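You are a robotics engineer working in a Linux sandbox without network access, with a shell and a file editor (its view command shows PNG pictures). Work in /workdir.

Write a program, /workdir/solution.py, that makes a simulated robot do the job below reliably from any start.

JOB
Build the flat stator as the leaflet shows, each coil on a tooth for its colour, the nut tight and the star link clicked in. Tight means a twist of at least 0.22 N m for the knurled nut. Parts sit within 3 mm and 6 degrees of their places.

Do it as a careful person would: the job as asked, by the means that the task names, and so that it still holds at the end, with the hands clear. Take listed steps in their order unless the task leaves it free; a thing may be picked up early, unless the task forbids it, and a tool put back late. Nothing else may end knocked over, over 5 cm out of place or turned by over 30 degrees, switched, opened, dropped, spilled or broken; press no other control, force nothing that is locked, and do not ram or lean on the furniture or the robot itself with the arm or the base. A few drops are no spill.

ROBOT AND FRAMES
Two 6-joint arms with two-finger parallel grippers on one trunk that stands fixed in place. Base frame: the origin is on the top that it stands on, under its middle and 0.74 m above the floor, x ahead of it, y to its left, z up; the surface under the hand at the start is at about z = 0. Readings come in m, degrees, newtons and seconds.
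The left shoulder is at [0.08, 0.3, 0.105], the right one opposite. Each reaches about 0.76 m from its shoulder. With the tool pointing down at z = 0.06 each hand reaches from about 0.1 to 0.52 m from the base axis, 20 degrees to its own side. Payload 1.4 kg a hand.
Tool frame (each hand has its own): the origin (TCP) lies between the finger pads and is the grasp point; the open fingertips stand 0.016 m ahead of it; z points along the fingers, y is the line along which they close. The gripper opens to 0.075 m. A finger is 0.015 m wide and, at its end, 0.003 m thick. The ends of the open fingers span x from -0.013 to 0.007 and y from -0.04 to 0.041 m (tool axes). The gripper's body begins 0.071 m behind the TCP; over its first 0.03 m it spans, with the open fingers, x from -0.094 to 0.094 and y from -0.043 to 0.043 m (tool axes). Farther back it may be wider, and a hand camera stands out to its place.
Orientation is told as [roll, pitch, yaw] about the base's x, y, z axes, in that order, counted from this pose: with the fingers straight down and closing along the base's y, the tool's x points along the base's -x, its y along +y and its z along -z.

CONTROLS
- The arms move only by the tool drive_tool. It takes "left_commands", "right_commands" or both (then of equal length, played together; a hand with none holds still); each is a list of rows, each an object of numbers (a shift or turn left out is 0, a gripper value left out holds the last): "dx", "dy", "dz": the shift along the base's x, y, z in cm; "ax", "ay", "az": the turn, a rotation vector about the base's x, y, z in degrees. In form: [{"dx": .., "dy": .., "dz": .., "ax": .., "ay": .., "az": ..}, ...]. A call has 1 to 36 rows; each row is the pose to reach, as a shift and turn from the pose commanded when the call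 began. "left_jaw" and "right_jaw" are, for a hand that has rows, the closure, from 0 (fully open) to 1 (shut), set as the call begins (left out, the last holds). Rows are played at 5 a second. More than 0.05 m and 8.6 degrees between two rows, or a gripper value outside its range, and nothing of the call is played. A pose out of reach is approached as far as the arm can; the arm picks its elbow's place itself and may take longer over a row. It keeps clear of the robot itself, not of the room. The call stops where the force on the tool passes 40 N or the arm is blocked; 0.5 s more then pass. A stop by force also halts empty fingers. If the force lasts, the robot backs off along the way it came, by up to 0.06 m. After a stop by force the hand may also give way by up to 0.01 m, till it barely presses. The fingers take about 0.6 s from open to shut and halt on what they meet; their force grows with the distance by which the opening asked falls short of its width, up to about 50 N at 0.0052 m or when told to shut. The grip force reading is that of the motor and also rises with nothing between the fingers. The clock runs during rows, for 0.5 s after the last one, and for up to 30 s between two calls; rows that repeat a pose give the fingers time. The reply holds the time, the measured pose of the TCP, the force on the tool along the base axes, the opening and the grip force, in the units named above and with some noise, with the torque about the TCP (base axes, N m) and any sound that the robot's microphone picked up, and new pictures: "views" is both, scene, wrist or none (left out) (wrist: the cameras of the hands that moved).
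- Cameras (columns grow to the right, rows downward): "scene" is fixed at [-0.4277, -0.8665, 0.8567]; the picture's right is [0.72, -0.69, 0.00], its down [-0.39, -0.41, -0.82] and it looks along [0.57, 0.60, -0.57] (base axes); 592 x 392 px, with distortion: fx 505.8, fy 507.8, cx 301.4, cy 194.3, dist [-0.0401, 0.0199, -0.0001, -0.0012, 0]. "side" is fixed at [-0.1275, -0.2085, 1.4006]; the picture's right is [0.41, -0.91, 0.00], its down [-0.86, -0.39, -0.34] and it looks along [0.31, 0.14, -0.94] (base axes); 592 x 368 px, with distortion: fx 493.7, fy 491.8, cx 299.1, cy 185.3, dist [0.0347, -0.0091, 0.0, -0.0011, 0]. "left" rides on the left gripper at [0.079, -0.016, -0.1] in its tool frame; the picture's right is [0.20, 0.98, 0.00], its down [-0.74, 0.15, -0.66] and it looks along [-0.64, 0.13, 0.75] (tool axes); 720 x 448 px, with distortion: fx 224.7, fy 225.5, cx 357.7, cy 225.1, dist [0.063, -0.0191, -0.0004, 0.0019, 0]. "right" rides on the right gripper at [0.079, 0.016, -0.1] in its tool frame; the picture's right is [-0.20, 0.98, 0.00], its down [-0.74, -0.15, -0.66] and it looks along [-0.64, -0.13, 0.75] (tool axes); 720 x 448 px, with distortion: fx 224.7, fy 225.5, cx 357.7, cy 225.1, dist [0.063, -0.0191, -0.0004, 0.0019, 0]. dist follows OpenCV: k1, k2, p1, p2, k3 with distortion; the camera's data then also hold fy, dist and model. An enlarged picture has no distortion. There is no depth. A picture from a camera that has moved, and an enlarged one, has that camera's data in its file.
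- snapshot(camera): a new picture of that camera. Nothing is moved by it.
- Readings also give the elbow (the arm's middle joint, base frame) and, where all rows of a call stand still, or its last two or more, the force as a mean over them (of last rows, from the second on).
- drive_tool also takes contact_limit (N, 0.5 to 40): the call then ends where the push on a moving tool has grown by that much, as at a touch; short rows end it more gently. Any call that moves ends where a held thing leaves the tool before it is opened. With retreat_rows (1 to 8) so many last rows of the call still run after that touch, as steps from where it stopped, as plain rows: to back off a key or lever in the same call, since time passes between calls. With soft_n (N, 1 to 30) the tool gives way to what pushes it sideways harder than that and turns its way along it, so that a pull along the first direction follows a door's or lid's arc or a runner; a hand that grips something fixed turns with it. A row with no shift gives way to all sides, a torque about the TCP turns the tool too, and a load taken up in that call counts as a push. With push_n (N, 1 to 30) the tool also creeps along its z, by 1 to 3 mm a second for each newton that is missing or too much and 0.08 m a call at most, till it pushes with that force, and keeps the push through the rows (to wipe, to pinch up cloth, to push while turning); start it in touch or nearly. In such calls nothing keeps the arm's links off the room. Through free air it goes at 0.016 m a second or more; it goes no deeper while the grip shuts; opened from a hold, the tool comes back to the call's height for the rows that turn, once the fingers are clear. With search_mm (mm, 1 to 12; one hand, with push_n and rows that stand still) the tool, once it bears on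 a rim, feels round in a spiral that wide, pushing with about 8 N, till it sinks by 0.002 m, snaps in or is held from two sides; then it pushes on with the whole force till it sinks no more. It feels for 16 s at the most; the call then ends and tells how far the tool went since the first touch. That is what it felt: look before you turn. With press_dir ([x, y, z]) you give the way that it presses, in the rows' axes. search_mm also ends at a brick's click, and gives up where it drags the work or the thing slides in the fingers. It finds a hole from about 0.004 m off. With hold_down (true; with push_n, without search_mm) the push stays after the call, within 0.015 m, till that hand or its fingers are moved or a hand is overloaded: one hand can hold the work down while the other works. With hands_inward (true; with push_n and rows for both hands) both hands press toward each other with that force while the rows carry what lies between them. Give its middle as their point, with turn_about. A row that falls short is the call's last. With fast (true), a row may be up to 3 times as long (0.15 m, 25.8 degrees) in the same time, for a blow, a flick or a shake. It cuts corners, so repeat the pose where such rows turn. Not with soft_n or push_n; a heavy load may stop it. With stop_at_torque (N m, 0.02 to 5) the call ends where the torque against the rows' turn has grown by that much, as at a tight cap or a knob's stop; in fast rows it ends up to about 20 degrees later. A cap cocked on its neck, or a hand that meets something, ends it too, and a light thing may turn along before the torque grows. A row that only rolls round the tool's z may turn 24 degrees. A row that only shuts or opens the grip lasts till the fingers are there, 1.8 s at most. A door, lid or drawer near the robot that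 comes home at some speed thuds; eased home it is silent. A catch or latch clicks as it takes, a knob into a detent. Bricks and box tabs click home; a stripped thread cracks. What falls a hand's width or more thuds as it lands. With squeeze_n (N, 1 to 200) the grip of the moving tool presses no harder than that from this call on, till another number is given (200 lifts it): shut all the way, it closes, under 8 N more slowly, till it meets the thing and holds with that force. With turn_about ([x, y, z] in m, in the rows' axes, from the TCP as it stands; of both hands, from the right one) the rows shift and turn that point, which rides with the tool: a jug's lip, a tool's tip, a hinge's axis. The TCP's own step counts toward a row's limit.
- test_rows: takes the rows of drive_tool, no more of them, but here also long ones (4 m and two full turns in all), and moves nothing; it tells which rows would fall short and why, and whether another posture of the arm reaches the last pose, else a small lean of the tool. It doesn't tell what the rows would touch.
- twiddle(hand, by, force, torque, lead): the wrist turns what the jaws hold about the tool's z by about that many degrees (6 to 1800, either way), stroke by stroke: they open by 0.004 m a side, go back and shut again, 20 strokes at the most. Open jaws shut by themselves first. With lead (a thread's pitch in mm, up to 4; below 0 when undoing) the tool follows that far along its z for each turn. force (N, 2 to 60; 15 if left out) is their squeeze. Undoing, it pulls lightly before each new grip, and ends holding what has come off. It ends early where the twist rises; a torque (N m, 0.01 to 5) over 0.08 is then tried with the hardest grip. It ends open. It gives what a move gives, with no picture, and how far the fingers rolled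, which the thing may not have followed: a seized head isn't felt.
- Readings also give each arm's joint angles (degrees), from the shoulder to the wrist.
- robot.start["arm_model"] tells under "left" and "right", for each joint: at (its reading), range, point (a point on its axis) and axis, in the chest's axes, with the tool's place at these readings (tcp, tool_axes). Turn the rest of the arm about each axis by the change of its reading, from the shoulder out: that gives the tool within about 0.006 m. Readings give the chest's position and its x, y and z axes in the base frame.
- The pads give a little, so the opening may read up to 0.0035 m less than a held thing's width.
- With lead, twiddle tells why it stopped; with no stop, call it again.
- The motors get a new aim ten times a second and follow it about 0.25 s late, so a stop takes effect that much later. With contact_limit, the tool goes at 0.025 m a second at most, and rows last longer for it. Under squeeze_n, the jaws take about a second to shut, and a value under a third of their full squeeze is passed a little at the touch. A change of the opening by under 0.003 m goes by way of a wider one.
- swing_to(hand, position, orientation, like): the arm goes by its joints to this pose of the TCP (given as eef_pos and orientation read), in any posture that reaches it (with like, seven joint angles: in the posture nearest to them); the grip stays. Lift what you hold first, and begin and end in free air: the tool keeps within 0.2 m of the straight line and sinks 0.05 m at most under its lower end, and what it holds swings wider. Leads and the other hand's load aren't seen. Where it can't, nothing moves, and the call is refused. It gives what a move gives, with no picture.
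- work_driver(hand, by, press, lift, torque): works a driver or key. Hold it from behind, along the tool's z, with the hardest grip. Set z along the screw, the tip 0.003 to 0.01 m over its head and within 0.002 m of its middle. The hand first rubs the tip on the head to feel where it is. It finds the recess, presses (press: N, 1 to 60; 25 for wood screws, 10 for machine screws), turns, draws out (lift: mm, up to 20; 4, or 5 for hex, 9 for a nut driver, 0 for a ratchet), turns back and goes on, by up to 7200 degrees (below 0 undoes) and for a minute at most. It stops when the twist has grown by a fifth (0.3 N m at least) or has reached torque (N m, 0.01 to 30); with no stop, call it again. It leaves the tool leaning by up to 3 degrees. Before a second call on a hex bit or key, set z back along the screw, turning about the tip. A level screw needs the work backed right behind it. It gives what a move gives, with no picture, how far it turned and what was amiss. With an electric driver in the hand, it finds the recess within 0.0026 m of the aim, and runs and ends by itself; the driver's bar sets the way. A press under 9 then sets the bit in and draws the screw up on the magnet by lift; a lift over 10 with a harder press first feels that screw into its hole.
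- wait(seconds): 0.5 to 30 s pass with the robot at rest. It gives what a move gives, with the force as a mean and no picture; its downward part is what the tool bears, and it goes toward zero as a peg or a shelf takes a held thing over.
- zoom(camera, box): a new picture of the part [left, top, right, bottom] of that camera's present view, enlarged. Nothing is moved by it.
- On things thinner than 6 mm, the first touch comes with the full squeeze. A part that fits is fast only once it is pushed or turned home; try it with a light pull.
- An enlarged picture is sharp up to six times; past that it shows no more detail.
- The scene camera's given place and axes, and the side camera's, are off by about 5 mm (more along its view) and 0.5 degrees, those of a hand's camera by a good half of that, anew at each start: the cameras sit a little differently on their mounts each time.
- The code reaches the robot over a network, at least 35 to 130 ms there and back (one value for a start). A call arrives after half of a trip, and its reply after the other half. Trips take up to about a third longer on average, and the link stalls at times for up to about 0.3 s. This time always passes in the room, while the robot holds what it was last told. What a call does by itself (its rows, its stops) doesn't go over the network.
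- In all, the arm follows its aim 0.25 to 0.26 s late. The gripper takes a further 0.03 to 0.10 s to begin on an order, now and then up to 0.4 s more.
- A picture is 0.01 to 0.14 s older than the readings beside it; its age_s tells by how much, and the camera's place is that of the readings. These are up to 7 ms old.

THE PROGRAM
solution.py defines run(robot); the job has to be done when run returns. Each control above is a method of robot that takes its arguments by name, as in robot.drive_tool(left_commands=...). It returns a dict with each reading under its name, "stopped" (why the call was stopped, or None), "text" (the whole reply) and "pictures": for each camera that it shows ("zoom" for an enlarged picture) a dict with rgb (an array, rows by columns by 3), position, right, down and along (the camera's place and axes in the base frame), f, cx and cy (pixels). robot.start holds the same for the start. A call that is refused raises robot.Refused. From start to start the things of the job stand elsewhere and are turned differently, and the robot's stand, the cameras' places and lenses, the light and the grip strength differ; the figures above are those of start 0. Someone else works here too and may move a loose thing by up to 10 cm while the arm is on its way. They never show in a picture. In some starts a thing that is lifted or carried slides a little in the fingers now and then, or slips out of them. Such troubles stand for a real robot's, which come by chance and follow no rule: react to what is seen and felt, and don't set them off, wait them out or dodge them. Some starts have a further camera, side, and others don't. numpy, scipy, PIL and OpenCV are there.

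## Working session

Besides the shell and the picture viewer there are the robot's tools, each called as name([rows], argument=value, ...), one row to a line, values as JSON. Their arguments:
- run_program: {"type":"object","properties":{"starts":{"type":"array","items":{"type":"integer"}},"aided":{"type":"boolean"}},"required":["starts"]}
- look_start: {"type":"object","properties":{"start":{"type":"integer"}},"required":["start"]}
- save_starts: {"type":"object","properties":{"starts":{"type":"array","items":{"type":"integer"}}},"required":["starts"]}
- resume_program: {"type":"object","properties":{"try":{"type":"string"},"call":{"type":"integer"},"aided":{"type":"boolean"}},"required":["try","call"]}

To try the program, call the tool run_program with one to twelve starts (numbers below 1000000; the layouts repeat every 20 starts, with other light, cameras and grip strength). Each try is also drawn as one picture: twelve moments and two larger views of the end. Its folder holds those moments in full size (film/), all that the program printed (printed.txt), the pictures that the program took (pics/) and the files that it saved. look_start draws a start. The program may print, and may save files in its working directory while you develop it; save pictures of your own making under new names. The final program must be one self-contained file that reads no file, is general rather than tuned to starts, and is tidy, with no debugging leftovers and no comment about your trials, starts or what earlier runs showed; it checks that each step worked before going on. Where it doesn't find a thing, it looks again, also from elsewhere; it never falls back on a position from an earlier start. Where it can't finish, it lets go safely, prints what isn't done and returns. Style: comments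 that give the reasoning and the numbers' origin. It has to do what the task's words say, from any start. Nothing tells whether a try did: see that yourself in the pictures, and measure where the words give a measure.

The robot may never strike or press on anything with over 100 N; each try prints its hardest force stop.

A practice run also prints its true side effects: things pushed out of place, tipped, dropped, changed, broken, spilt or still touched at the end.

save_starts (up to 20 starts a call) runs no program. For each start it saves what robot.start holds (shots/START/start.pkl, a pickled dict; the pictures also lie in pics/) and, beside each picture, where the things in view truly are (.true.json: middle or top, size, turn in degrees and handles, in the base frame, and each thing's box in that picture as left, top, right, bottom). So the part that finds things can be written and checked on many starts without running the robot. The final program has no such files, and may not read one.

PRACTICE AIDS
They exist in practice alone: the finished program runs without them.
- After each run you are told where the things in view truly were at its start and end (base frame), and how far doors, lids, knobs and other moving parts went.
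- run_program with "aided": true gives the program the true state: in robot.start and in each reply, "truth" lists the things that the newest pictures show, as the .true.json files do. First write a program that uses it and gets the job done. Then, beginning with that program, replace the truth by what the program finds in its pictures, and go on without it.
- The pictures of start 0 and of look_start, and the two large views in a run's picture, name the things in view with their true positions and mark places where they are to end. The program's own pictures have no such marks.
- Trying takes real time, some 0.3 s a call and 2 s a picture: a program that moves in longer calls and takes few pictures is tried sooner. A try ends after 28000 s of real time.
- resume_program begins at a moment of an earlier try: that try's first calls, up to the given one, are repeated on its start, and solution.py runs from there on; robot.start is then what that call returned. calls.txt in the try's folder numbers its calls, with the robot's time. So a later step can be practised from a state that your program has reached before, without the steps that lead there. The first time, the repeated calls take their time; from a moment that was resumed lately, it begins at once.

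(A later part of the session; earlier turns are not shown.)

```bash
cd /workdir; cat src/h_eyes.py src/i_survey.py
```

```text
# ----------------------------------------------------------------- looking
# Only the hands' cameras are used: they err together with the hands, so what
# they measure close by is right for the hand, wherever its joints think it is.

HAND_GREY = np.array([48.0, 48.0, 44.0])        # pictures are balanced so that the gripper's body has this colour
TINTS = {       # log(red / green) and log(blue / green), which shade leaves alone
    "bench": (-0.17, -0.22), "grey": (0.0, -0.09), "red": (0.98, -0.18), "yellow": (0.18, -1.16),
    "blue": (-0.47, 0.56), "link": (-0.53, -0.54), "disc": (0.13, -0.45), "nut": (0.27, -0.95),
    "copper": (0.55, -0.6)}
SCATTER = np.array([0.7, 0.7, 0.9, 0.5, 0.5, 0.15])     # of new beginnings of a fit, as shares of the doubt


def tint_numbers(rgb):
    logs = np.log(cv2.GaussianBlur(rgb, (0, 0), 0.8) + 2)
    tints = (logs[..., [0, 2]] - logs[..., 1:2]).reshape(-1, 2)
    return cdist(tints, list(TINTS.values())).argmin(axis=1).reshape(rgb.shape[:2])


def tinted(numbers, names):
    return np.isin(numbers, [list(TINTS).index(name) for name in names])


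def seen_at(eye, points, height):
    """Where the lines of sight through some points are at this height."""
    return eye + (points - eye) * (height - eye[2]) / (points[..., 2:] - eye[2])


def level(frame, within=8 * DEG):
    """What is nearly upright stands upright."""
    return flat(*frame[:3, 3], yaw_of(frame)) if tilt_of(frame) < within else frame


def all_turns(kind):
    """The ways a part may lie, 20 degrees apart. Only the link is told from itself upside down."""
    for tilt in range(0, 181 if kind is KINDS["link"] else 91, 18):
        for way in np.linspace(0, 360, max(1, round(18 * math.sin(tilt * DEG))), endpoint=False):
            for spin in [0] if kind.round else range(0, 360, 20):
                yield rot_z(way * DEG) @ rot_of([0, tilt * DEG, 0]) @ rot_z(spin * DEG)


class Eyes:
    MAP_CELL, MAP_HEIGHT = 0.002, 0.012
    MAP = np.stack(np.meshgrid(np.arange(-0.1, 0.8, MAP_CELL), np.arange(-0.8, 0.8, MAP_CELL), 0.0), axis=-1)[:, :, 0]

    def __init__(self, robot, bench):
        self.robot, self.bench = robot, bench
        self.lenses = {arm: robot.start["pictures"][arm.side] for arm in bench.arms}
        self.gains = {arm: HAND_GREY / np.median(lens["rgb"][370:440, 320:400].reshape(-1, 3), axis=0)
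                      for arm, lens in self.lenses.items()}
        self.core_shape = core_shape()
        self.mounts = {arm: (arm.mount, spread(3, 3, 0.25, 0.25)) for arm in bench.arms}
        self.sightings, self.last_core = [], {}
        self.bare = np.zeros(self.MAP.shape[:2], bool)      # where the bench itself has been seen

    def zoom(self, arm, points, margin):
        """An enlarged picture of some points, with this much room (m) round them."""
        lens, points = self.lenses[arm], carry(inv(arm.camera), points)
        depth = np.maximum(points[:, 2:], 0.03)
        size = np.array(lens["rgb"].shape[1::-1])
        pixels = np.clip([lens["cx"], lens["cy"]] + lens["f"] * points[:, :2] / depth, 0, size)
        extent = np.ptp(pixels, axis=0) + 2 * margin * lens["f"] / depth.mean()
        half = size / 2 * np.clip((extent / size).max(), 1 / 6, 0.7)
        middle = np.clip((pixels.min(axis=0) + pixels.max(axis=0)) / 2, half, size - half)
        reply = self.robot.zoom(camera=arm.side, box=[int(v) for v in (*(middle - half), *(middle + half))])
        return Picture(reply["pictures"]["zoom"], self.gains[arm])

    def blockers(self, arm, sought):
        """What may hide a part (or, given None, the core), in the camera's frame."""
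        lumps = placed(hand_lumps(round(arm.width / MM)), arm.tool)
        core = self.last_core.get(arm, self.bench.core)
        if sought is not None:
            lumps += placed(self.core_shape.lumps, core)
        for part in self.bench.parts:
            if part is not sought and (part is arm.load or part.seat):
                lumps += placed(part.kind.shape.lumps, arm.tool @ arm.held if part is arm.load else core @ part.seat.pose)
        return placed(lumps, inv(arm.camera))

    def match(self, arm, picture, shape, guesses, doubt, blockers):
        """The best fit of a shape, from guesses at its pose in the base frame. A poor one is begun anew nearby."""
        frames = [inv(arm.camera) @ guess for guess in guesses]
        scale = picture.f / max(frames[0][2, 3], 0.03)
        reach, dice = 2 * doubt[0] * scale, np.random.default_rng(0)
        if len(frames) > 1:
            frames = sorted(frames, key=lambda frame: -slide_shape(picture, shape, frame, reach, blockers)[1])[:3]
        fits = []
        for attempt in range(7):
            guess = frames[attempt % len(frames)]
            start = guess if attempt < len(frames) else nudged(guess, dice.normal(size=6) * doubt * SCATTER)
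            if doubt[0] > 1.5 * MM:
                start, _ = slide_shape(picture, shape, start, reach, blockers)
            fits.append(fit_shape(picture, shape, start, doubt, np.clip(min(reach, 3 * MM * scale), 4, 30), blockers, guess))
            if fits[-1].share > 0.82:
                break
        fit = max(fits, key=lambda fit: fit.share)
        trace_fit(shape, fit, blockers)
        fit.seen, fit.pose = fit.pose, arm.camera @ fit.pose
        return fit

    def see_fingers(self, arm):
        """Measure how the camera sits on its mount: the fingertips' place in the tool's frame is known."""
        shape = fingertip_shape(arm.width)
        picture = self.zoom(arm, carry(arm.tool, shape.rows[:, :3]), 0.015)
        given = inv(camera_mount(arm.side))
        slid, _ = slide_shape(picture, shape, given, 45)
        fit = fit_shape(picture, shape, pose(slid[:3, 3], given[:3, :3]), spread(3, 3, 0.15, 0.15), 20, (), given)
        trace_fit(shape, fit, ())
        if fit.share > 0.75:
            arm.mount = inv(fit.pose)
            self.mounts[arm] = arm.mount, spread(0.7, 0.7, 0.25, 0.25)
        return fit.share > 0.75

    def see_core(self, arm, doubt=spread(3, 3, 0.5, 0.5), guess=None):
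        """The core's pose as this arm now sees it, or None. Sightings from new postures are kept."""
        guess = self.bench.core if guess is None else guess
        outline = np.vstack([at_height(circle(CORE.rim_out, 12), CORE.rim_top), [CORE.block_near, 0, CORE.socket_top]])
        picture = self.zoom(arm, carry(guess, outline * MM), 2 * doubt[0])
        turns = (0,) if doubt[5] < 2 * DEG else (-5, 0, 5)
        fit = self.match(arm, picture, self.core_shape, [guess @ flat(0, 0, 0, turn * DEG) for turn in turns],
                         doubt, self.blockers(arm, None))
        if fit.share < 0.6 or fit.found < 50:
            return None
        if all(abs(seen.angles - arm.angles).max() > 12 * DEG for seen in self.sightings if seen.side == arm.side):
            # The joints' free play blurs each sighting by about 0.7 mm and 0.15 degrees.
            blur = np.linalg.inv(fit.firmness + np.eye(6)) + np.diag(spread(0.7, 0.7, 0.15, 0.15) ** 2)
            self.sightings.append(SimpleNamespace(side=arm.side, angles=arm.angles, seen=fit.seen,
                                                  fine=arm.reading @ inv(forward(arm.side, arm.angles)),
                                                  weights=np.linalg.inv(np.linalg.cholesky(blur))))
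        self.last_core[arm] = fit.pose
        return fit.pose

    def calibrate(self):
        """The joint offsets, camera mounts and place of the core that explain all sightings of it best."""
        arms = self.bench.arms
        doubts = np.concatenate([np.append(np.full(6, 1.5 * DEG), self.mounts[arm][1]) for arm in arms]
                                + [[0.05, 0.05, 0.3 * DEG]])
        start = self.bench.core[:2, 3].copy()

        def unpack(units):
            values = units * doubts
            own = {arm.side: (row[:6], nudged(self.mounts[arm][0], row[6:]))
                   for arm, row in zip(arms, values[:24].reshape(2, 12))}
            return own, flat(*(start + values[24:26]), 0, values[26])

        def misfits(units):
            own, core = unpack(units)
            out = [units]
            for s in self.sightings:
                offsets, mount = own[s.side]
                out.append(s.weights @ own_gap(core, s.fine @ forward(s.side, s.angles + offsets) @ mount @ s.seen))
            return np.concatenate(out)

        best = least_squares(misfits, np.zeros(len(doubts)), max_nfev=6)
        best = least_squares(misfits, best.x, loss="soft_l1", f_scale=3, max_nfev=4)
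        own, self.bench.core = unpack(best.x)
        for arm in arms:
            arm.offsets, arm.mount = own[arm.side]
        trace("cal", len(self.sightings), np.std(best.fun), self.bench.core[:2, 3] / MM, [a.offsets / DEG for a in arms])

    def see_part(self, arm, part, guess, doubt):
        """A part's pose near a guess, or None."""
        picture = self.zoom(arm, carry(guess, part.kind.corners), 0.004 + 2 * doubt[0])
        fit = self.match(arm, picture, part.kind.shape, [guess], doubt, self.blockers(arm, part))
        return fit.pose if fit.share > 0.6 and fit.found > 25 else None

    def identify(self, arm, kind, middle, fallen):
        """The part of this kind that lies at about this point, or None. Unless it has fallen, it stands upright."""
        part = Part(kind, flat(*middle[:2]))
        picture, blockers = self.zoom(arm, [middle], kind.radius + 0.02), self.blockers(arm, part)
        if fallen:
            fit = self.match_fallen(arm, picture, kind, middle, blockers)
        else:
            guesses = [part.pose @ flat(0, 0, 0, yaw * DEG) for yaw in ([0] if kind.round else range(0, 360, 12))]
            fit = self.match(arm, picture, kind.shape, guesses, spread(8, 3, 1, 30), blockers)
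        eye, frame = arm.camera[:3, 3], level(fit.pose)
        lowest = carry(frame, kind.corners)[:, 2].min()
        if fit.share < 0.75 or fit.found < 60 or not -0.015 < lowest < (0.065 if fallen else 0.015):
            return None
        # Its distance is what the picture tells worst, so it is slid along the line of sight on to the bench.
        sight = frame[:3, 3] - eye
        part.pose = frame if self.bench.on_core(frame[:3, 3]) else pose(-sight * lowest / sight[2]) @ frame
        return part

    @staticmethod
    def match_fallen(arm, picture, kind, middle, blockers):
        """Try all turns roughly, and the best of them finely. The fit that explains most edges wins."""
        frames = [inv(arm.camera) @ pose(middle, rot) @ flat(0, 0, -kind.height / 2) for rot in all_turns(kind)]
        reach = 0.014 * picture.f / frames[0][2, 3]
        rough = sorted((slide_shape(picture, kind.shape, frame, reach, blockers, 7) for frame in frames),
                       key=lambda slid: -slid[1])
        fits = [fit_shape(picture, kind.shape, frame, spread(15, 15, 20, 20), reach / 4, blockers) for frame, _ in rough[:60]]
        fit = max(fits, key=lambda fit: fit.found * fit.share ** 3)
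        trace_fit(kind.shape, fit, blockers)
        fit.pose = arm.camera @ fit.pose
        return fit

    def map_tints(self, arm, heights):
        """One wide picture laid on level planes at these heights, as tint numbers; -1 where it shows nothing."""
        picture = Picture(self.robot.snapshot(camera=arm.side)["pictures"][arm.side], self.gains[arm])
        numbers, maps = np.int16(tint_numbers(picture.rgb)), []
        for mirror in ([1, 1, 1], [1, -1, 1]):
            finger = picture.pixels(carry(inv(arm.mount), finger_points(arm.width, FINGER) * mirror))
            cv2.fillConvexPoly(numbers, cv2.convexHull(np.int32(finger)), -1)
        for height in heights:
            points = carry(inv(arm.camera), self.MAP + UP * height)
            pixels = picture.pixels(points)
            steep = arm.camera[2, 3] - height > 0.35 * np.linalg.norm(points, axis=2)
            columns, rows = np.clip(pixels.round(), 0, picture.size - 1).astype(int).transpose(2, 0, 1)
            maps.append(np.where(picture.shows(pixels) & steep, numbers[rows, columns], -1))
        return maps

    def spot_core(self, arm):
        """Find the core by its tan rim round a grey inside, and make sure of it in an enlarged picture."""
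        numbers, = self.map_tints(arm, [CORE.rim_top * MM])
        radii = np.hypot(*np.mgrid[-50:51, -50:51]) * self.MAP_CELL / MM
        rim, inside = np.float32(abs(radii - CORE.rim_in - 3) < 5), np.float32(radii < CORE.rim_in - 8)
        scores = (cv2.filter2D(np.float32(tinted(numbers, ["disc", "nut"])), -1, rim / rim.sum() - inside / inside.sum())
                  * cv2.filter2D(np.float32(tinted(numbers, ["grey", "bench"])), -1, inside / inside.sum()))
        for _ in range(3):
            place = self.MAP[np.unravel_index(scores.argmax(), scores.shape)]
            core = self.see_core(arm, spread(12, 20, 4, 4), flat(*place)) if scores.max() > 0.1 else None
            if core is not None:
                return flat(*core[:2, 3])
            scores[np.linalg.norm(self.MAP - place, axis=2) < 0.04] = 0
        return None

    def spot_leaflet(self):
        """Its foot is the one oblong of its size behind the core where no bench shows. Needs bench on three sides."""
        # Only large patches count as bench; there is some green in the leaflet's pictures, too.
        _, patches = cv2.connectedComponents(cv2.medianBlur(np.uint8(self.bare), 5))
        bare, cell = np.float32((patches > 0) & (np.bincount(patches.ravel())[patches] > 2000)), self.MAP_CELL / MM
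        pivot = (self.bench.core[:2, 3] + [0.25, 0] - self.MAP[0, 0, :2]) / self.MAP_CELL
        along, across = np.meshgrid(np.arange(-60, 61) * cell + LEAFLET.foot_back / 2, np.arange(-115, 116) * cell)
        near = (along > 0) & (along < 50)
        masks = [near & (abs(across) < LEAFLET.half), (along < 0) & (abs(across) < LEAFLET.half),
                 near & (across > LEAFLET.half), near & (across < -LEAFLET.half)]
        best, found = 0.0, None
        for yaw in np.arange(-15, 15.5, 1.0):
            turn = cv2.getRotationMatrix2D(tuple(pivot), yaw, 1.0)
            turn[:, 2] += 200 - pivot
            patch = cv2.warpAffine(bare, turn, (400, 400))
            inside, *sides = (cv2.filter2D(patch, -1, np.float32(mask / mask.sum()))[115:286, 140:261] for mask in masks)
            scores = np.where(np.min(sides, axis=0) > 0.3, sum(sides) - 10 * inside, 0)
            if scores.max() > best:
                row, column = np.unravel_index(scores.argmax(), scores.shape)
                best, found = scores.max(), flat(*(self.bench.core[:2, 3] + [0.25, 0]), 0, yaw * DEG) @ flat(
                    ((column - 60) * cell - LEAFLET.foot_back / 2) * MM, (row - 85) * cell * MM)
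        return found

    def patches(self, arm, numbers, kind):
        """The middles of the map's patches that have the colour and size of a kind of part, and are not built in."""
        mask, eye = np.uint8(tinted(numbers, kind.tints)), arm.camera[:3, 3]
        for part in self.bench.parts:
            if part.seat and part.kind.tints == kind.tints:
                corners = seen_at(eye, carry(part.pose, part.kind.corners * [1.2, 1.2, 1]), self.MAP_HEIGHT)
                cv2.fillConvexPoly(mask, cv2.convexHull(np.int32((corners - self.MAP[0, 0])[:, :2] / self.MAP_CELL)), 0)
        mask = cv2.morphologyEx(mask, cv2.MORPH_CLOSE, np.ones((5, 5), np.uint8))
        _, _, stats, middles = cv2.connectedComponentsWithStats(mask)
        return [self.MAP[0, 0] + [*(middle * self.MAP_CELL), self.MAP_HEIGHT]
                for area, middle in zip(stats[1:, cv2.CC_STAT_AREA], middles[1:])
                if 0.4 < area * (self.MAP_CELL / kind.radius) ** 2 < 7]

    def spot_parts(self, arm):
        """Look at each unexplained patch in the colour of a lacking part, and keep the parts that prove real."""
        bench, eye = self.bench, arm.camera[:3, 3]
        floor, numbers = self.map_tints(arm, [0.0, self.MAP_HEIGHT])
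        self.bare |= tinted(floor, ["bench"])
        leaflet = self.spot_leaflet()
        bench.leaflet = bench.leaflet if leaflet is None else leaflet
        prints = placed([leaflet_bulk(LEAFLET.half, 0.0)], inv(arm.camera) @ (
            bench.core @ flat(0.17, 0) if bench.leaflet is None else bench.leaflet))

        def known(kind, place):
            slack = kind.radius + 0.03 * norm(place - eye)
            return any(norm(part.pose[:2, 3] - place[:2]) < slack
                       for part in bench.parts if part.kind.tints == kind.tints and not part.seat)

        for kind in bench.lacking():
            fallen = kind in bench.fallen
            for place in self.patches(arm, numbers, kind):
                on_bench = carry(inv(bench.core), place)[:2] / MM
                if ((on_bench < BENCH[0]).any() or (on_bench > BENCH[2]).any() or known(kind, place)
                        or hidden(carry(inv(arm.camera), [place]), prints)[0]):
                    continue
                high = seen_at(eye, place, CORE.tooth_wall * MM)
                if norm(high[:2] - bench.core[:2, 3]) > CORE.rim_out * MM:
                    part = self.identify(arm, kind, place, fallen)
                else:
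                    part = self.identify(arm, kind, high, fallen) if fallen else None
                if part and not known(kind, part.pose[:3, 3]) and not any(
                        norm(gap(part.pose, other.pose)[:3]) < 0.012 for other in bench.parts):
                    trace("found", kind.name, part.pose[:3, 3] / MM, tilt_of(part.pose) / DEG)
                    bench.parts.append(part)


# --------------------------------------------------------------- surveying

FAR_VIEW = np.radians([0, -12, 4, -12, 0, 0])       # the camera, 0.3 m up, sees from 0.22 m off the arm's foot outward
NEAR_VIEW = np.radians([0, -17, 25, -8, 0, 0])      # here it sees down to the foot itself
STATIONS = [        # rounds of (posture, swing toward the middle of the bench in degrees)
    [(FAR_VIEW, 50), (FAR_VIEW, 20), (FAR_VIEW, -15), (NEAR_VIEW, -15), (NEAR_VIEW, 55)],
    [(NEAR_VIEW, -50), (NEAR_VIEW, 20), (NEAR_VIEW, 100), (FAR_VIEW, 65), (FAR_VIEW, 3), (FAR_VIEW, -40)]]


class Survey:
    """Moves the hands' cameras about to find things."""

    def __init__(self, bench, eyes):
        self.bench, self.eyes = bench, eyes

    def stations(self, arm, stations):
        """Take the arm to each of these stations that it can reach."""
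        for posture, swing in stations:
            joints = posture + [swing * DEG * -np.sign(ARM_FOOT[arm.side][1]), 0, 0, 0, 0, 0]
            if self.bench.space(arm).clearance(joints, arm.balls()) > 0.012:
                with contextlib.suppress(Setback):
                    self.bench.go(arm, joints)
                    yield

    def viewpoint(self, arm, point, turn, distance, leans=(0, 15, 30, 45)):
        """A clear pose with the point in the open part of the picture; `turn` is about the last joint's angle."""
        outward = point - ARM_FOOT[arm.side]
        sight = arm.mount[:3, 3] * [1, 0, 1] + distance * np.array([-math.sin(15 * DEG), 0, math.cos(15 * DEG)])
        space = self.bench.space(arm, floor=0.026, parked=True)
        for lean in leans:
            rot = (rot_z(math.atan2(outward[1], outward[0])) @ rot_of([0, -lean * DEG, 0])
                   @ rot_z(-turn * DEG) @ TOOL_DOWN)
            tool = pose(point - rot @ sight, rot)
            joints = arm.posture(tool, 4 * DEG)
            if joints is not None and space.clearance(joints, arm.balls()) > 0.012:
                return tool
        return None

    def viewpoints(self, arm, point, turns, distance):
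        """Take the arm to views of a point from several sides."""
        for turn in turns:
            tool = self.viewpoint(arm, point, turn, distance)
            if tool is not None:
                with contextlib.suppress(Setback):
                    self.bench.reach(arm, tool)
                    yield

    def find_core(self):
        """The core is the yardstick: flat on the bench and square to it, it shows each arm its joints' offsets."""
        bench, eyes = self.bench, self.eyes
        unsure = [arm for arm in bench.arms if not eyes.see_fingers(arm)]
        for arm in bench.arms:
            # Till the core tells where the walls are, the arms only swing inward.
            for _ in self.stations(arm, [(FAR_VIEW, 42), (FAR_VIEW, 22), (FAR_VIEW, 58), (NEAR_VIEW, 25), (NEAR_VIEW, 60)]):
                if arm in unsure and eyes.see_fingers(arm):
                    unsure.remove(arm)
                core = eyes.spot_core(arm)
                if core is not None:
                    bench.core = core
                    eyes.calibrate()
                    break
            bench.go(arm, HUB)
        if bench.core is None:
            raise Setback("the core is nowhere to be seen")
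        for arm in bench.arms:
            for _ in self.viewpoints(arm, bench.core[:3, 3] + UP * 0.025, (-90, -45, 0, 45, 90), 0.2):
                if eyes.see_core(arm, spread(8, 10, 2.5, 2.5)) is not None:
                    eyes.calibrate()

    def sweep(self, done):
        """Look over the bench with both arms, round by round, till done() holds."""
        for stations in STATIONS:
            for arm in self.bench.arms[::-1]:
                self.bench.park(self.bench.other(arm))
                for _ in self.stations(arm, stations):
                    self.eyes.spot_parts(arm)
            if done():
                return True
        return False

    def search(self, part):
        """Look round a lost part's last place from several sides, the nearer arm first."""
        point = part.pose[:3, 3] * [1, 1, 0]
        for arm in sorted(self.bench.arms, key=lambda arm: norm(point - ARM_FOOT[arm.side])):
            for _ in self.viewpoints(arm, point, (0, -70, 70), 0.26):
                self.eyes.spot_parts(arm)
                if part.kind not in self.bench.lacking():
                    return
```

```bash
cd /workdir; cat exp/e12.py dev/mk.sh dev/devlib.py dev/why.py dev/ed.py
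```

```text
_travel=Arm.travel;_build=Job.build_in;_D={'armed':False}
def _drop_travel(s,stops):
    if s.load is None or not _D['armed']: return _travel(s,stops)
    _D['armed']=False;way=[]
    for leg in zip(stops, stops[1:]): way += joint_steps(s.side, leg, 0.03, 8 * DEG)[1:] + [leg[1]]
    O=[forward(s.side,j-s.offsets) for j in way];k=int(_D['rng'].integers(0,len(O)-1))
    if k: s.play(O[:k])
    part=s.load;s.play(O[k:k+3],s.width+.008);s.load=None;s.jaws(0);s.load=part
    trace('NOTE test drop',part.kind.name,s.tool[:3,3]/MM)
    raise Setback('test drop')
def _b(s,name):
    _D.setdefault('rng',np.random.default_rng(int(abs(s.bench.core[0,3])*1e7)))
    if _D.get('n')!=(n:=sum(bool(p.seat) for p in s.bench.parts)):
        _D['n']=n;_D['armed']=_D['rng'].uniform()<(.3 if name in COIL_KEYS else .6)
    return _build(s,name)
Arm.travel=_drop_travel;Job.build_in=_b
#!/bin/bash
# development build: sources + optional experiment + logging
cd /workdir; cat src/[a-y]_*.py $@ dev/devlib.py > solution.py; python3 -m py_compile solution.py; dev/mklib.sh

import pickle as _pk, time as _tm
np.set_printoptions(precision=1,suppress=True,linewidth=200)
_L=None
class _Log:
    def __init__(s,robot):
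        s._r=robot; s.start=robot.start; s.Refused=robot.Refused; s.calls=[('start',{},s._strip(robot.start))]; s.fits=[]; s.lines=[]; s.states={}
    def _strip(s,r):
        o=dict(r); o['pictures']={c:{k:v for k,v in p.items() if k!='rgb'} for c,p in r.get('pictures',{}).items()}; return o
    def __getattr__(s,name):
        def f(**kw):
            try: r=getattr(s._r,name)(**kw)
            except s.Refused as e:
                s.calls.append((name,kw,{'refused':str(e)})); trace('REFUSED',e); raise
            s.calls.append((name,kw,s._strip(r))); return r
        return f
def _fmt(v):
    if isinstance(v,(float,np.floating)): return f'{v:.2f}'
    if isinstance(v,list): return ' '.join(map(_fmt,v))
    return str(v)
def mmdeg(g): return np.asarray(g)/np.repeat([MM,DEG],3)
def trace(*a):
    if _L: _L.lines.append(f'{len(_L.calls)-1} '+' '.join(map(_fmt,a)))
def trace_fit(shape,fit,blockers):
    if _L: _L.fits.append((len(_L.calls)-1,next((k for k,v in KINDS.items() if v.shape is shape),'core' if shape.lumps else 'finger'),fit.pose.copy(),fit.share,fit.found,[b.astype(np.float32) for b in blockers]))
_main=run
def run(robot):
    global _L
    _L=_Log(robot);t=_tm.time();c=_tm.process_time()
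    try: _main(_L)
    finally:
        _pk.dump(_L.calls,open('log.pkl','wb'));_pk.dump(_L.fits,open('fits.pkl','wb'));open('trace.txt','w').write('\n'.join(_L.lines)+'\n')
        print(f'calls {len(_L.calls)} wall {_tm.time()-t:.0f} cpu {_tm.process_time()-c:.0f}')
import io as _io, base64 as _b64, zlib as _z
def _named():
    d={k:v for k,v in globals().items() if isinstance(v,type) and v.__module__==__name__}
    d.update({('K',k):v for k,v in KINDS.items()});d.update({('S',k,i):s for k,v in SEATS.items() for i,s in enumerate(v)});d['robot']=_L;d['Refused']=_L.Refused
    return d
def trace_state(job):
    N={id(v):k for k,v in _named().items()}
    class P(_pk.Pickler):
        def persistent_id(s,o):
            if isinstance(o,np.ndarray) and o.dtype==np.uint8 and o.ndim==3: return ('Z',o.shape)
            return N.get(id(o))
    f=_io.BytesIO();P(f).dump(job);_L.states[len(_L.calls)-1]=_b64.b64encode(_z.compress(f.getvalue()));_pk.dump(_L.states,open('states.pkl','wb'));trace('STATE')
    if len(_L.states)==1:
        B=job.bench;_pk.dump(dict(core=B.core,leaflet=B.leaflet,parts=[(p.kind.name,p.pose) for p in B.parts]),open('found.pkl','wb'))
def load_state(b):
    N=_named()
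    class U(_pk.Unpickler):
        def persistent_load(s,k): return np.zeros(k[1],np.uint8) if k[0]=='Z' else N[k]
    return U(_io.BytesIO(_z.decompress(_b64.b64decode(b)))).load()
"""why.py NNN[_startS] [lines before]: setbacks, stops and sounds of a run"""
from util import *;import re
n=int(sys.argv[2]) if len(sys.argv)>2 else 1
for d in sorted(glob.glob(f'/workdir/runs/{sys.argv[1]}'+('' if '_' in sys.argv[1] else '_*')),key=lambda d:int(d.split('start')[1])):
    if not os.path.exists(d+'/log.pkl'): continue
    C=pickle.load(open(d+'/log.pkl','rb'));T=open(d+'/trace.txt').read().splitlines();E=[]
    for i,(name,kw,r) in enumerate(C):
        x=[l for l in r.get('text','').splitlines() if not re.match(r'(t:|left_|right_|chest|.*joints allow|picture|.*\.png|.*stops so far)',l)] if name not in('zoom','snapshot','start','test_rows') and 'every row' not in r.get('text','') else []
        if 'stop_at_torque' in kw: continue
        if r.get('stopped') or x or 'refused' in r:
            s='left' if 'left_commands' in kw or kw.get('hand')=='left' else 'right'
            E.append((i,0,f"{i}   <{s} {r.get(s+'_eef_pos')} w{r.get(s+'_width')} {r.get('stopped') or ''} {r.get('refused','')} {' '.join(x)}"[:200]))
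    keep=set()
    for k,l in enumerate(T):
        if 'SETBACK' in l: keep|=set(range(max(0,k-n),k+1))
        if 'SLID' in l or 'NOTE' in l: keep.add(k)
    E+=[(int(T[k].split()[0]),k+1,T[k][:150]) for k in keep]
    print('==',d[14:],len(C),'calls')
    for e in sorted(E): print(e[2])
def sub(f,a,b,n=1):
    f='/workdir/src/'+f;s=open(f).read(); assert a in s,(f,a); open(f,'w').write(s.replace(a,b,n))
```

```bash
cd /workdir/dev; python3 why.py 021 2; cat ../src/a_geom.py; grep -n "COIL_KEYS" -r ../src | head
```

```text
== 021_start14 533 calls
370 STATE
375 pick knurled nut right 15 0.56 [-1.4 -1.  -8.1  1.3 -0.9  0. ]
377   <right [0.1678, -0.3065, 0.0184] w0.0449 stopped in row 6 (right hand): the force on the tool changed by as much as was asked; the commanded pose now lies on the row's line, as far along as the 
377 SETBACK the fingers can't get down to the knurled nut
528   <right [0.2728, -0.0926, 0.0485] w0.0251   heard: snap
== 021_start18 476 calls
138  SLID [-0.2 -3.3 -2.5  8.9  1.3  5.5]
180  SLID [-1.1  0.7  2.2 -0.3  1.6 -0. ]
471   <right [0.2764, -0.1028, 0.05] w0.0192   heard: snap
== 021_start19 545 calls
122 cal 14 0.82 [364.5 -99.7] [ 0.8  1.  -0.3  2.4 -0.3 -1.2] [ 0.3  0.1  0.5  0.5  0.7 -0. ]
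122 STATE
126 SETBACK the red coil is not where it was
540   <right [0.2703, -0.0954, 0.0488] w0.025   heard: snap
== 021_start20 560 calls
208  shut 33.30 [-2.8  1.1  1.3]
210  held 33.30 [-1.1 -1.3  1.8 -0.1  0.4  0.3]
211   <left [0.354, 0.0068, 0.08] w0.0 stopped in row 11 (left hand): the held thing left the tool; the commanded pose is now the measured one  stopped in row 11 (left hand): the held thing left the t
211 SETBACK the yellow coil has slipped out of the fingers
338  SLID [ 1.3 -1.9  1.6  0.3  0.8  0. ]
555   <right [0.2724, -0.0549, 0.0505] w0.0254   heard: snap
== 021_start21 630 calls
269  down [-1.2 -0.9  1.1  0.3 -0.1  0.2] [0.3 0.3 1.2]
270  shut 33.20 [ 4.1 -0.5  0.7]
271   <left [0.3174, 0.2951, 0.0605] w0.0023 stopped in row 5 (left hand): the held thing left the tool; the commanded pose is now the measured one  stopped in row 5 (left hand): the held thing left t
272 SETBACK the blue coil is caught on something
428  line [ 0.4  1.1 11.6  0.7 -0.1 -0. ] [ 6.1 -1.3  0.7]
431  line [ 0.4  0.7 11.8 -0.8  0.4 -0. ] [-1.7  0.8 -2.2]
432 SETBACK the left arm does not reach that far
569  SLID [ 1.2 -0.   2.6 -0.1  0.9  0.3]
625   <left [0.2747, 0.0576, 0.0475] w0.0251   heard: snap
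== 021_start23 545 calls
99 NOTE barred [ 90.7 146.6] left 1.15
110  SLID [ 1.   0.3  2.3 -0.8 -0.1 -0.1]
127 NOTE barred [ 90.7 146.6] right 2.00
129 NOTE barred [ 90.7 146.6] left 6.00
130 NOTE barred [ 90.7 146.6] left 7.00
279  SLID [ 1.1 -0.1  2.5  0.5  2.3  0.1]
535  SLID [-0.4  0.   3.3 -0.1 -1.6 -0.3]
539   <right [0.2723, -0.0933, 0.0519] w0.0251   heard: snap
== 021_start24 609 calls
142  SLID [ 0.3 -0.5  2.7  1.  -1.6  0.6]
144  SLID [ 1.6  0.5 -2.4 -0.4  1.9 -0.7]
173  home [-0.8 -1.4 -0.  -0.1 -0.2 -0.1] [1.8 0.  3.6]
177  seated [ 0.3  0.8 -3.6 -1.7 -0.5 -0.3]
177 SETBACK the red coil does not sit
285  down [ 0.9 -0.6  1.8  0.2  0.  -0.2] [0.5 1.7 1.6]
286  shut 33.60 [-0.7 -2.9 -0.7]
287   <right [0.1753, 0.0456, 0.0668] w0.0019 stopped in row 5 (right hand): the held thing left the tool; the commanded pose is now the measured one  stopped in row 5 (right hand): the held thing lef
287 SETBACK the yellow coil has slipped out of the fingers
406  SLID [ 0.2  0.   3.4 -0.   0.1 -0. ]
603   <right [0.2757, -0.0942, 0.0497] w0.0251   heard: snap
== 021_start25 543 calls
521  SLID [-3.5 -0.2  0.6 -0.1  0.9 -0.3]
538   <right [0.2668, 0.0522, 0.0506] w0.0252   heard: snap
== 021_start27 501 calls
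199 cal 14 0.76 [367.7  -0.2] [-0.9  0.5 -0.2  0.4 -3.1 -1.6] [-0.1  0.9 -0.3  1.6  2.   3.3]
199 STATE
205 SETBACK the yellow coil is not where it was
259  SLID [ 0.5  1.1  2.6 -0.8  0.9 -0.2]
496   <right [0.2756, 0.0066, 0.0505] w0.0195   heard: snap
== 021_start28 565 calls
107  SLID [-1.8 -1.4  1.5  0.9  0.7  0.3]
198  down [-1.3 -0.7 -0.5 -0.3  0.1 -0.2] [2.1 2.1 1.2]
199  shut 33.40 [-1.3 -1.  -1. ]
200   <right [0.4364, 0.02, 0.0683] w0.002 stopped in row 5 (right hand): the held thing left the tool; the commanded pose is now the measured one  stopped in row 5 (right hand): the held thing left t
201 SETBACK the yellow coil is caught on something
560   <right [0.223, -0.1433, 0.0486] w0.0249   heard: snap
== 021_start35 520 calls
55 found blue coil [ 207.2 -246.     0. ] 0.00
68 STATE
73 SETBACK the red coil is not where it was
145  SLID [ 1.3 -0.1  2.4  0.3  1.1  0.1]
264  SLID [ 0.7 -0.   3.7  0.   2.   0.4]
515   <right [0.2763, -0.1047, 0.0471] w0.025   heard: snap
== 021_start36 521 calls
516   <right [0.2733, -0.0952, 0.0493] w0.0255   heard: snap
import collections
import contextlib
import functools
import itertools
import math
from types import SimpleNamespace

import cv2
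import numpy as np
from scipy.optimize import least_squares
from scipy.spatial import ConvexHull
from scipy.spatial.distance import cdist
from scipy.spatial.transform import Rotation

MM = 0.001
DEG = math.pi / 180


# ------------------------------------------------------------------ poses

def pose(xyz=(0, 0, 0), rot=None):
    out = np.eye(4)
    out[:3, 3] = xyz
    if rot is not None:
        out[:3, :3] = rot
    return out


def rot_of(vector):
    return cv2.Rodrigues(np.asarray(vector, float).reshape(3, 1))[0]


def vector_of(rot):
    return Rotation.from_matrix(rot[:3, :3]).as_rotvec()


def rot_z(angle):
    c, s = math.cos(angle), math.sin(angle)
    return np.array([[c, -s, 0], [s, c, 0], [0, 0, 1.0]])


def flat(x, y, z=0.0, yaw=0.0):
    """Pose of something that stands upright."""
    return pose((x, y, z), rot_z(yaw))


def inv(frame):
    return pose(-frame[:3, :3].T @ frame[:3, 3], frame[:3, :3].T)


def carry(frame, points):
    """Points given in `frame`, told in the frame's parent."""
    return np.asarray(points, float) @ frame[:3, :3].T + frame[:3, 3]


def yaw_of(frame):
    return math.atan2(frame[1, 0] - frame[0, 1], frame[0, 0] + frame[1, 1])


def tilt_of(frame):
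    return math.acos(min(1.0, max(-1.0, frame[2, 2])))


def wrap(angle):
    return (angle + math.pi) % (2 * math.pi) - math.pi


def norm(vector):
    return float(np.linalg.norm(vector))


def gap(a, b):
    """Shift and turn (six numbers, parent axes) that take pose a to pose b."""
    return np.concatenate([b[:3, 3] - a[:3, 3], vector_of(b[:3, :3] @ a[:3, :3].T)])


def moved(frame, step):
    """The pose shifted and turned about its own origin; the reverse of gap()."""
    return pose(frame[:3, 3] + step[:3], rot_of(step[3:6]) @ frame[:3, :3])


def raised(frame, height):
    return pose((0, 0, height)) @ frame


TOOL_DOWN = np.diag([-1.0, 1.0, -1.0])      # the tool's axes at orientation [0, 0, 0]
../src/c_shapes.py:18:COIL_KEYS = {"red": (0.7, -0.7, 0.0, 1), "yellow": (0.3, 0.5, -0.85, 1), "blue": (-0.6, -0.1, 0.7, 1)}
../src/c_shapes.py:182:    c, shape, key = COIL, Shape(1.2), COIL_KEYS[colour]
```

```bash
cd /workdir; cat src/b_kin.py src/e_room.py
```

```text
# ------------------------------------------------------------- kinematics
# Lengths and ranges are those of robot.start["arm_model"]. Both arms are built
# alike; the left one only counts its joints 1, 5 and 6 the other way round.
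# Angles here are zero with the upper arm upright, the forearm level and the
# tool pointing down.

ARM_FOOT = {"left": np.array([0.06, 0.3, 0.105]), "right": np.array([0.06, -0.3, 0.105])}
LINKS = np.array([[0, 0, 0], [0.02, 0, 0], [0, 0, 0.264], [0.245, 0, 0.06],
                  [0, 0, -0.074], [0, 0, 0], [-0.044, 0, -0.1663]])
AXES = np.array([[0, 0, 1], [0, 1, 0], [0, 1, 0], [0, 1, 0], [-1, 0, 0], [0, 0, -1.0]])
JOINT_LOW = np.radians([-148, -88, -63, -178, -88, -118])       # the elbow is kept 13 degrees from straight
JOINT_HIGH = np.radians([148, 118, 85, -2, 88, 118])


def joints_of(side, reading):
    angles = np.delete(np.array(reading, float), 2) - [0, 0, 90, 90, 90, 0]
    if side == "left":
        angles *= [-1, 1, 1, 1, -1, -1]
    return np.radians(angles)


def chain(side, joints):
    """The tool's pose, and a point on each joint's axis with its direction."""
    place, rot = ARM_FOOT[side], np.eye(3)
    points, axes = [], []
    for link, axis, angle in zip(LINKS, AXES, joints):
        place = place + rot @ link
        points.append(place)
        axes.append(rot @ axis)
        rot = rot @ rot_of(axis * angle)
    return pose(place + rot @ LINKS[6], rot @ TOOL_DOWN), np.array(points), np.array(axes)


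def forward(side, joints):
    return chain(side, joints)[0]


def jacobian(side, joints):
    tool, points, axes = chain(side, joints)
    return np.vstack([np.cross(axes, tool[:3, 3] - points).T, axes.T])


def inverse(side, tool):
    """Joint angles (elbow up) for a pose of the tool; None beyond the arm's length."""
    hand = tool[:3, :3] @ TOOL_DOWN
    wrist = tool[:3, 3] - hand @ LINKS[6] - ARM_FOOT[side]
    swing = math.atan2(wrist[1], wrist[0])
    hand = rot_z(-swing) @ hand
    pitch = math.atan2(hand[0, 2], hand[2, 2])
    lean = math.asin(min(1.0, max(-1.0, hand[1, 2])))
    roll = math.atan2(-hand[1, 0], hand[1, 1])
    out = math.hypot(wrist[0], wrist[1]) - LINKS[1, 0] - LINKS[4, 2] * math.sin(pitch)
    up = wrist[2] - LINKS[4, 2] * math.cos(pitch)
    upper, fore, span = LINKS[2, 2], math.hypot(LINKS[3, 0], LINKS[3, 2]), math.hypot(out, up)
    if not abs(upper - fore) < span < upper + fore:
        return None
    bend = math.acos((span ** 2 - upper ** 2 - fore ** 2) / (2 * upper * fore))
    shoulder = math.atan2(out, up) - math.atan2(fore * math.sin(bend), upper + fore * math.cos(bend))
    elbow = bend - math.atan2(LINKS[3, 0], LINKS[3, 2])
    return np.array([swing, shoulder, elbow, pitch - shoulder - elbow, lean, roll])


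def joint_room(joints):
    """The least angle that any joint has left before its end."""
    if joints is None:
        return -math.inf
    return float(min((joints - JOINT_LOW).min(), (JOINT_HIGH - joints).min()))


def joint_steps(side, stops, shift, turn):
    """Postures along straight lines between the stops, at most this shift and turn of the tool apart."""
    way = [stops[0]]
    for start, end in zip(stops, stops[1:]):
        rates = np.array([jacobian(side, joints) @ (end - start) for joints in np.linspace(start, end, 4)])
        count = max(np.linalg.norm(rates[:, :3], axis=1).max() / shift,
                    np.linalg.norm(rates[:, 3:], axis=1).max() / turn)
        way.extend(np.linspace(start, end, int(count) + 2)[1:])
    return way


def camera_mount(side):
    """A hand's camera in its tool frame, as the robot's data give it."""
    s = 1 if side == "right" else -1
    right, along = np.array([-0.2028 * s, 0.9792, 0]), np.array([-0.6432, -0.1332 * s, 0.754])
    axes = Rotation.from_matrix(np.column_stack([right, np.cross(along, right), along]))
    return pose((0.0785, 0.0163 * s, -0.1005), axes.as_matrix())


# ------------------------------------------------------------ keeping clear
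# The arm is a cloud of balls (x, y, z, radius), the room a list of convex lumps.

HUB = np.radians([0, 3, 8, -11, 0, 0])      # tool down, 0.24 m from the arm's foot and 0.14 m up
OWN_MARGIN = 0.009      # the robot will not bring a hand nearer than this to its own arm


def beads(start, end, radius, count):
    return np.column_stack([np.linspace(start, end, count), np.full(count, radius)])


def rolled(frame, balls):
    return np.column_stack([carry(frame, balls[:, :3]), balls[:, 3]])


@functools.lru_cache(maxsize=None)
def hand_balls(side, width_mm):
    """Fingers, rails, motor and the camera on its stalk, in the tool's frame."""
    balls, table = [], np.array(FINGER[::-1], float)
    for z in (15, 10, 3, -4, -11, -20, -31, -43, -55, -70):
        x0, x1, thick = (np.interp(z, table[:, 0], column) for column in table.T[1:])
        r, count = thick / 2, math.ceil((x1 - x0) / max(thick * 0.8, 7)) + 1
        for y in (width_mm / 2 + r, -width_mm / 2 - r):
            balls.append(beads([x0 + r, y, z], [x1 - r, y, z], r, count))
    balls += [beads([x, -30, -86], [x, 30, -86], 18, 4) for x in (-78, -52, -26, -2)]
    balls.append(beads([-44, 0, -110], [-44, 0, -175], 35, 3))
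    eye = camera_mount(side)[:3, 3] / MM
    balls += [beads([-10, eye[1], -115], eye + [0, 0, -12], 10, 7), beads(eye, eye + [10, 0, -12], 17, 2)]
    return np.vstack(balls) * MM


def arm_balls(side, joints, hand):
    """Balls of the hand with its wrist, of the forearm, and of the upper arm with its shoulder."""
    tool, points, axes = chain(side, joints)
    wrist = beads(points[4] - axes[4] * 0.035, points[4] - axes[4] * 0.065, 0.037, 2)
    shoulder = beads(points[1] - axes[1] * 0.018, points[1] + axes[1] * 0.018, 0.04, 2)
    span = points[3] - points[2]
    kink = points[2] + 0.2 * (span + np.cross(span, axes[2]))
    return (np.vstack([rolled(tool, hand), wrist]),
            np.vstack([beads(points[2], kink, 0.055, 2), beads(kink, points[3], 0.042, 6)]),
            np.vstack([shoulder, beads(points[1], points[2], 0.035, 7)]))


def ball_gap(some, others):
    return float((cdist(some[:, :3], others[:, :3]) - some[:, 3:] - others[:, 3]).min())


def block(outline, z0, z1, margin=0.0):
    """An upright prism as a lump (sizes in mm), grown by a margin."""
    return lump(np.vstack([at_height(outline, z0), at_height(outline, z1)]) * MM) - [0, 0, 0, margin * MM]


class Space:
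    """What one arm has to keep clear of."""

    def __init__(self, side, lumps, other_arm):
        self.side, self.other_arm = side, other_arm[other_arm[:, 3] > 0.005] + [0, 0, 0, 0.02]
        self.planes = np.vstack(lumps)
        self.firsts = np.cumsum([0] + [len(planes) for planes in lumps[:-1]])

    def distances(self, points):
        beyond = points @ self.planes[:, :3].T + self.planes[:, 3]
        return np.maximum.reduceat(beyond, self.firsts, axis=1).min(axis=1)

    def clearance(self, joints, hand):
        front, fore, upper = arm_balls(self.side, joints, hand)
        balls = np.vstack([front, fore])
        return min(float((self.distances(balls[:, :3]) - balls[:, 3]).min()),
                   ball_gap(front, upper) - OWN_MARGIN, ball_gap(balls, self.other_arm))

    def passable(self, stops, hand, slope):
        """A way must keep 15 mm clear, except that it may close in on tight ends at this slope."""
        way = joint_steps(self.side, stops, 0.012, 6 * DEG)
        places = np.array([forward(self.side, joints)[:3, 3] for joints in way])
        need = np.full(len(way), 0.015)
        for end in (0, -1):
            ramp = np.linalg.norm(places - places[end], axis=1) * slope
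            need = np.minimum(need, self.clearance(way[end], hand) - 0.002 + ramp)
        coarse_first = sorted(range(len(way)), key=lambda i: (i + 2) % 4)
        return all(self.clearance(way[i], hand) >= need[i] for i in coarse_first)

    def route(self, start, goal, hand):
        """The shortest clear way that draws up or back from both ends; failing that, one by random stops."""
        dice = np.random.default_rng(0)

        def retreats(joints):
            hub = np.concatenate([joints[:1], HUB[1:5], joints[5:]])
            above = [inverse(self.side, raised(forward(self.side, joints), up)) for up in (0.03, 0.06)]
            above = [stop for stop in above if joint_room(stop) > 4 * DEG]
            return ([[]] + [[stop] for stop in above] + [[stop, hub] for stop in above[:1]]
                    + [[joints + share * (hub - joints)] for share in (0.3, 0.6, 1.0)])

        def stray(joints):
            near = joints + dice.uniform() * (HUB - joints) * [0, 1, 1, 1, 1, 0]
            near += dice.normal(size=6) * np.radians([20, 12, 12, 12, 10, 30])
            return np.clip(near, JOINT_LOW + 5 * DEG, JOINT_HIGH - 5 * DEG)

        def length(stops):
            return np.linalg.norm(np.diff(stops, axis=0), axis=1).sum()

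        outs, ins = retreats(start), retreats(goal)
        plain = sorted(([start, *out, *back[::-1], goal] for out in outs for back in ins), key=length)
        detours = sorted(([start, *outs[i % 2], stray(start), stray(goal), *ins[i // 2 % 2], goal] for i in range(150)),
                         key=length)
        for ways, slope in ((plain, 1 / 8), (plain, 1 / 30), (detours, 1 / 30)):
            for stops in ways:
                if self.passable(stops, hand, slope):
                    return stops
        return None
```

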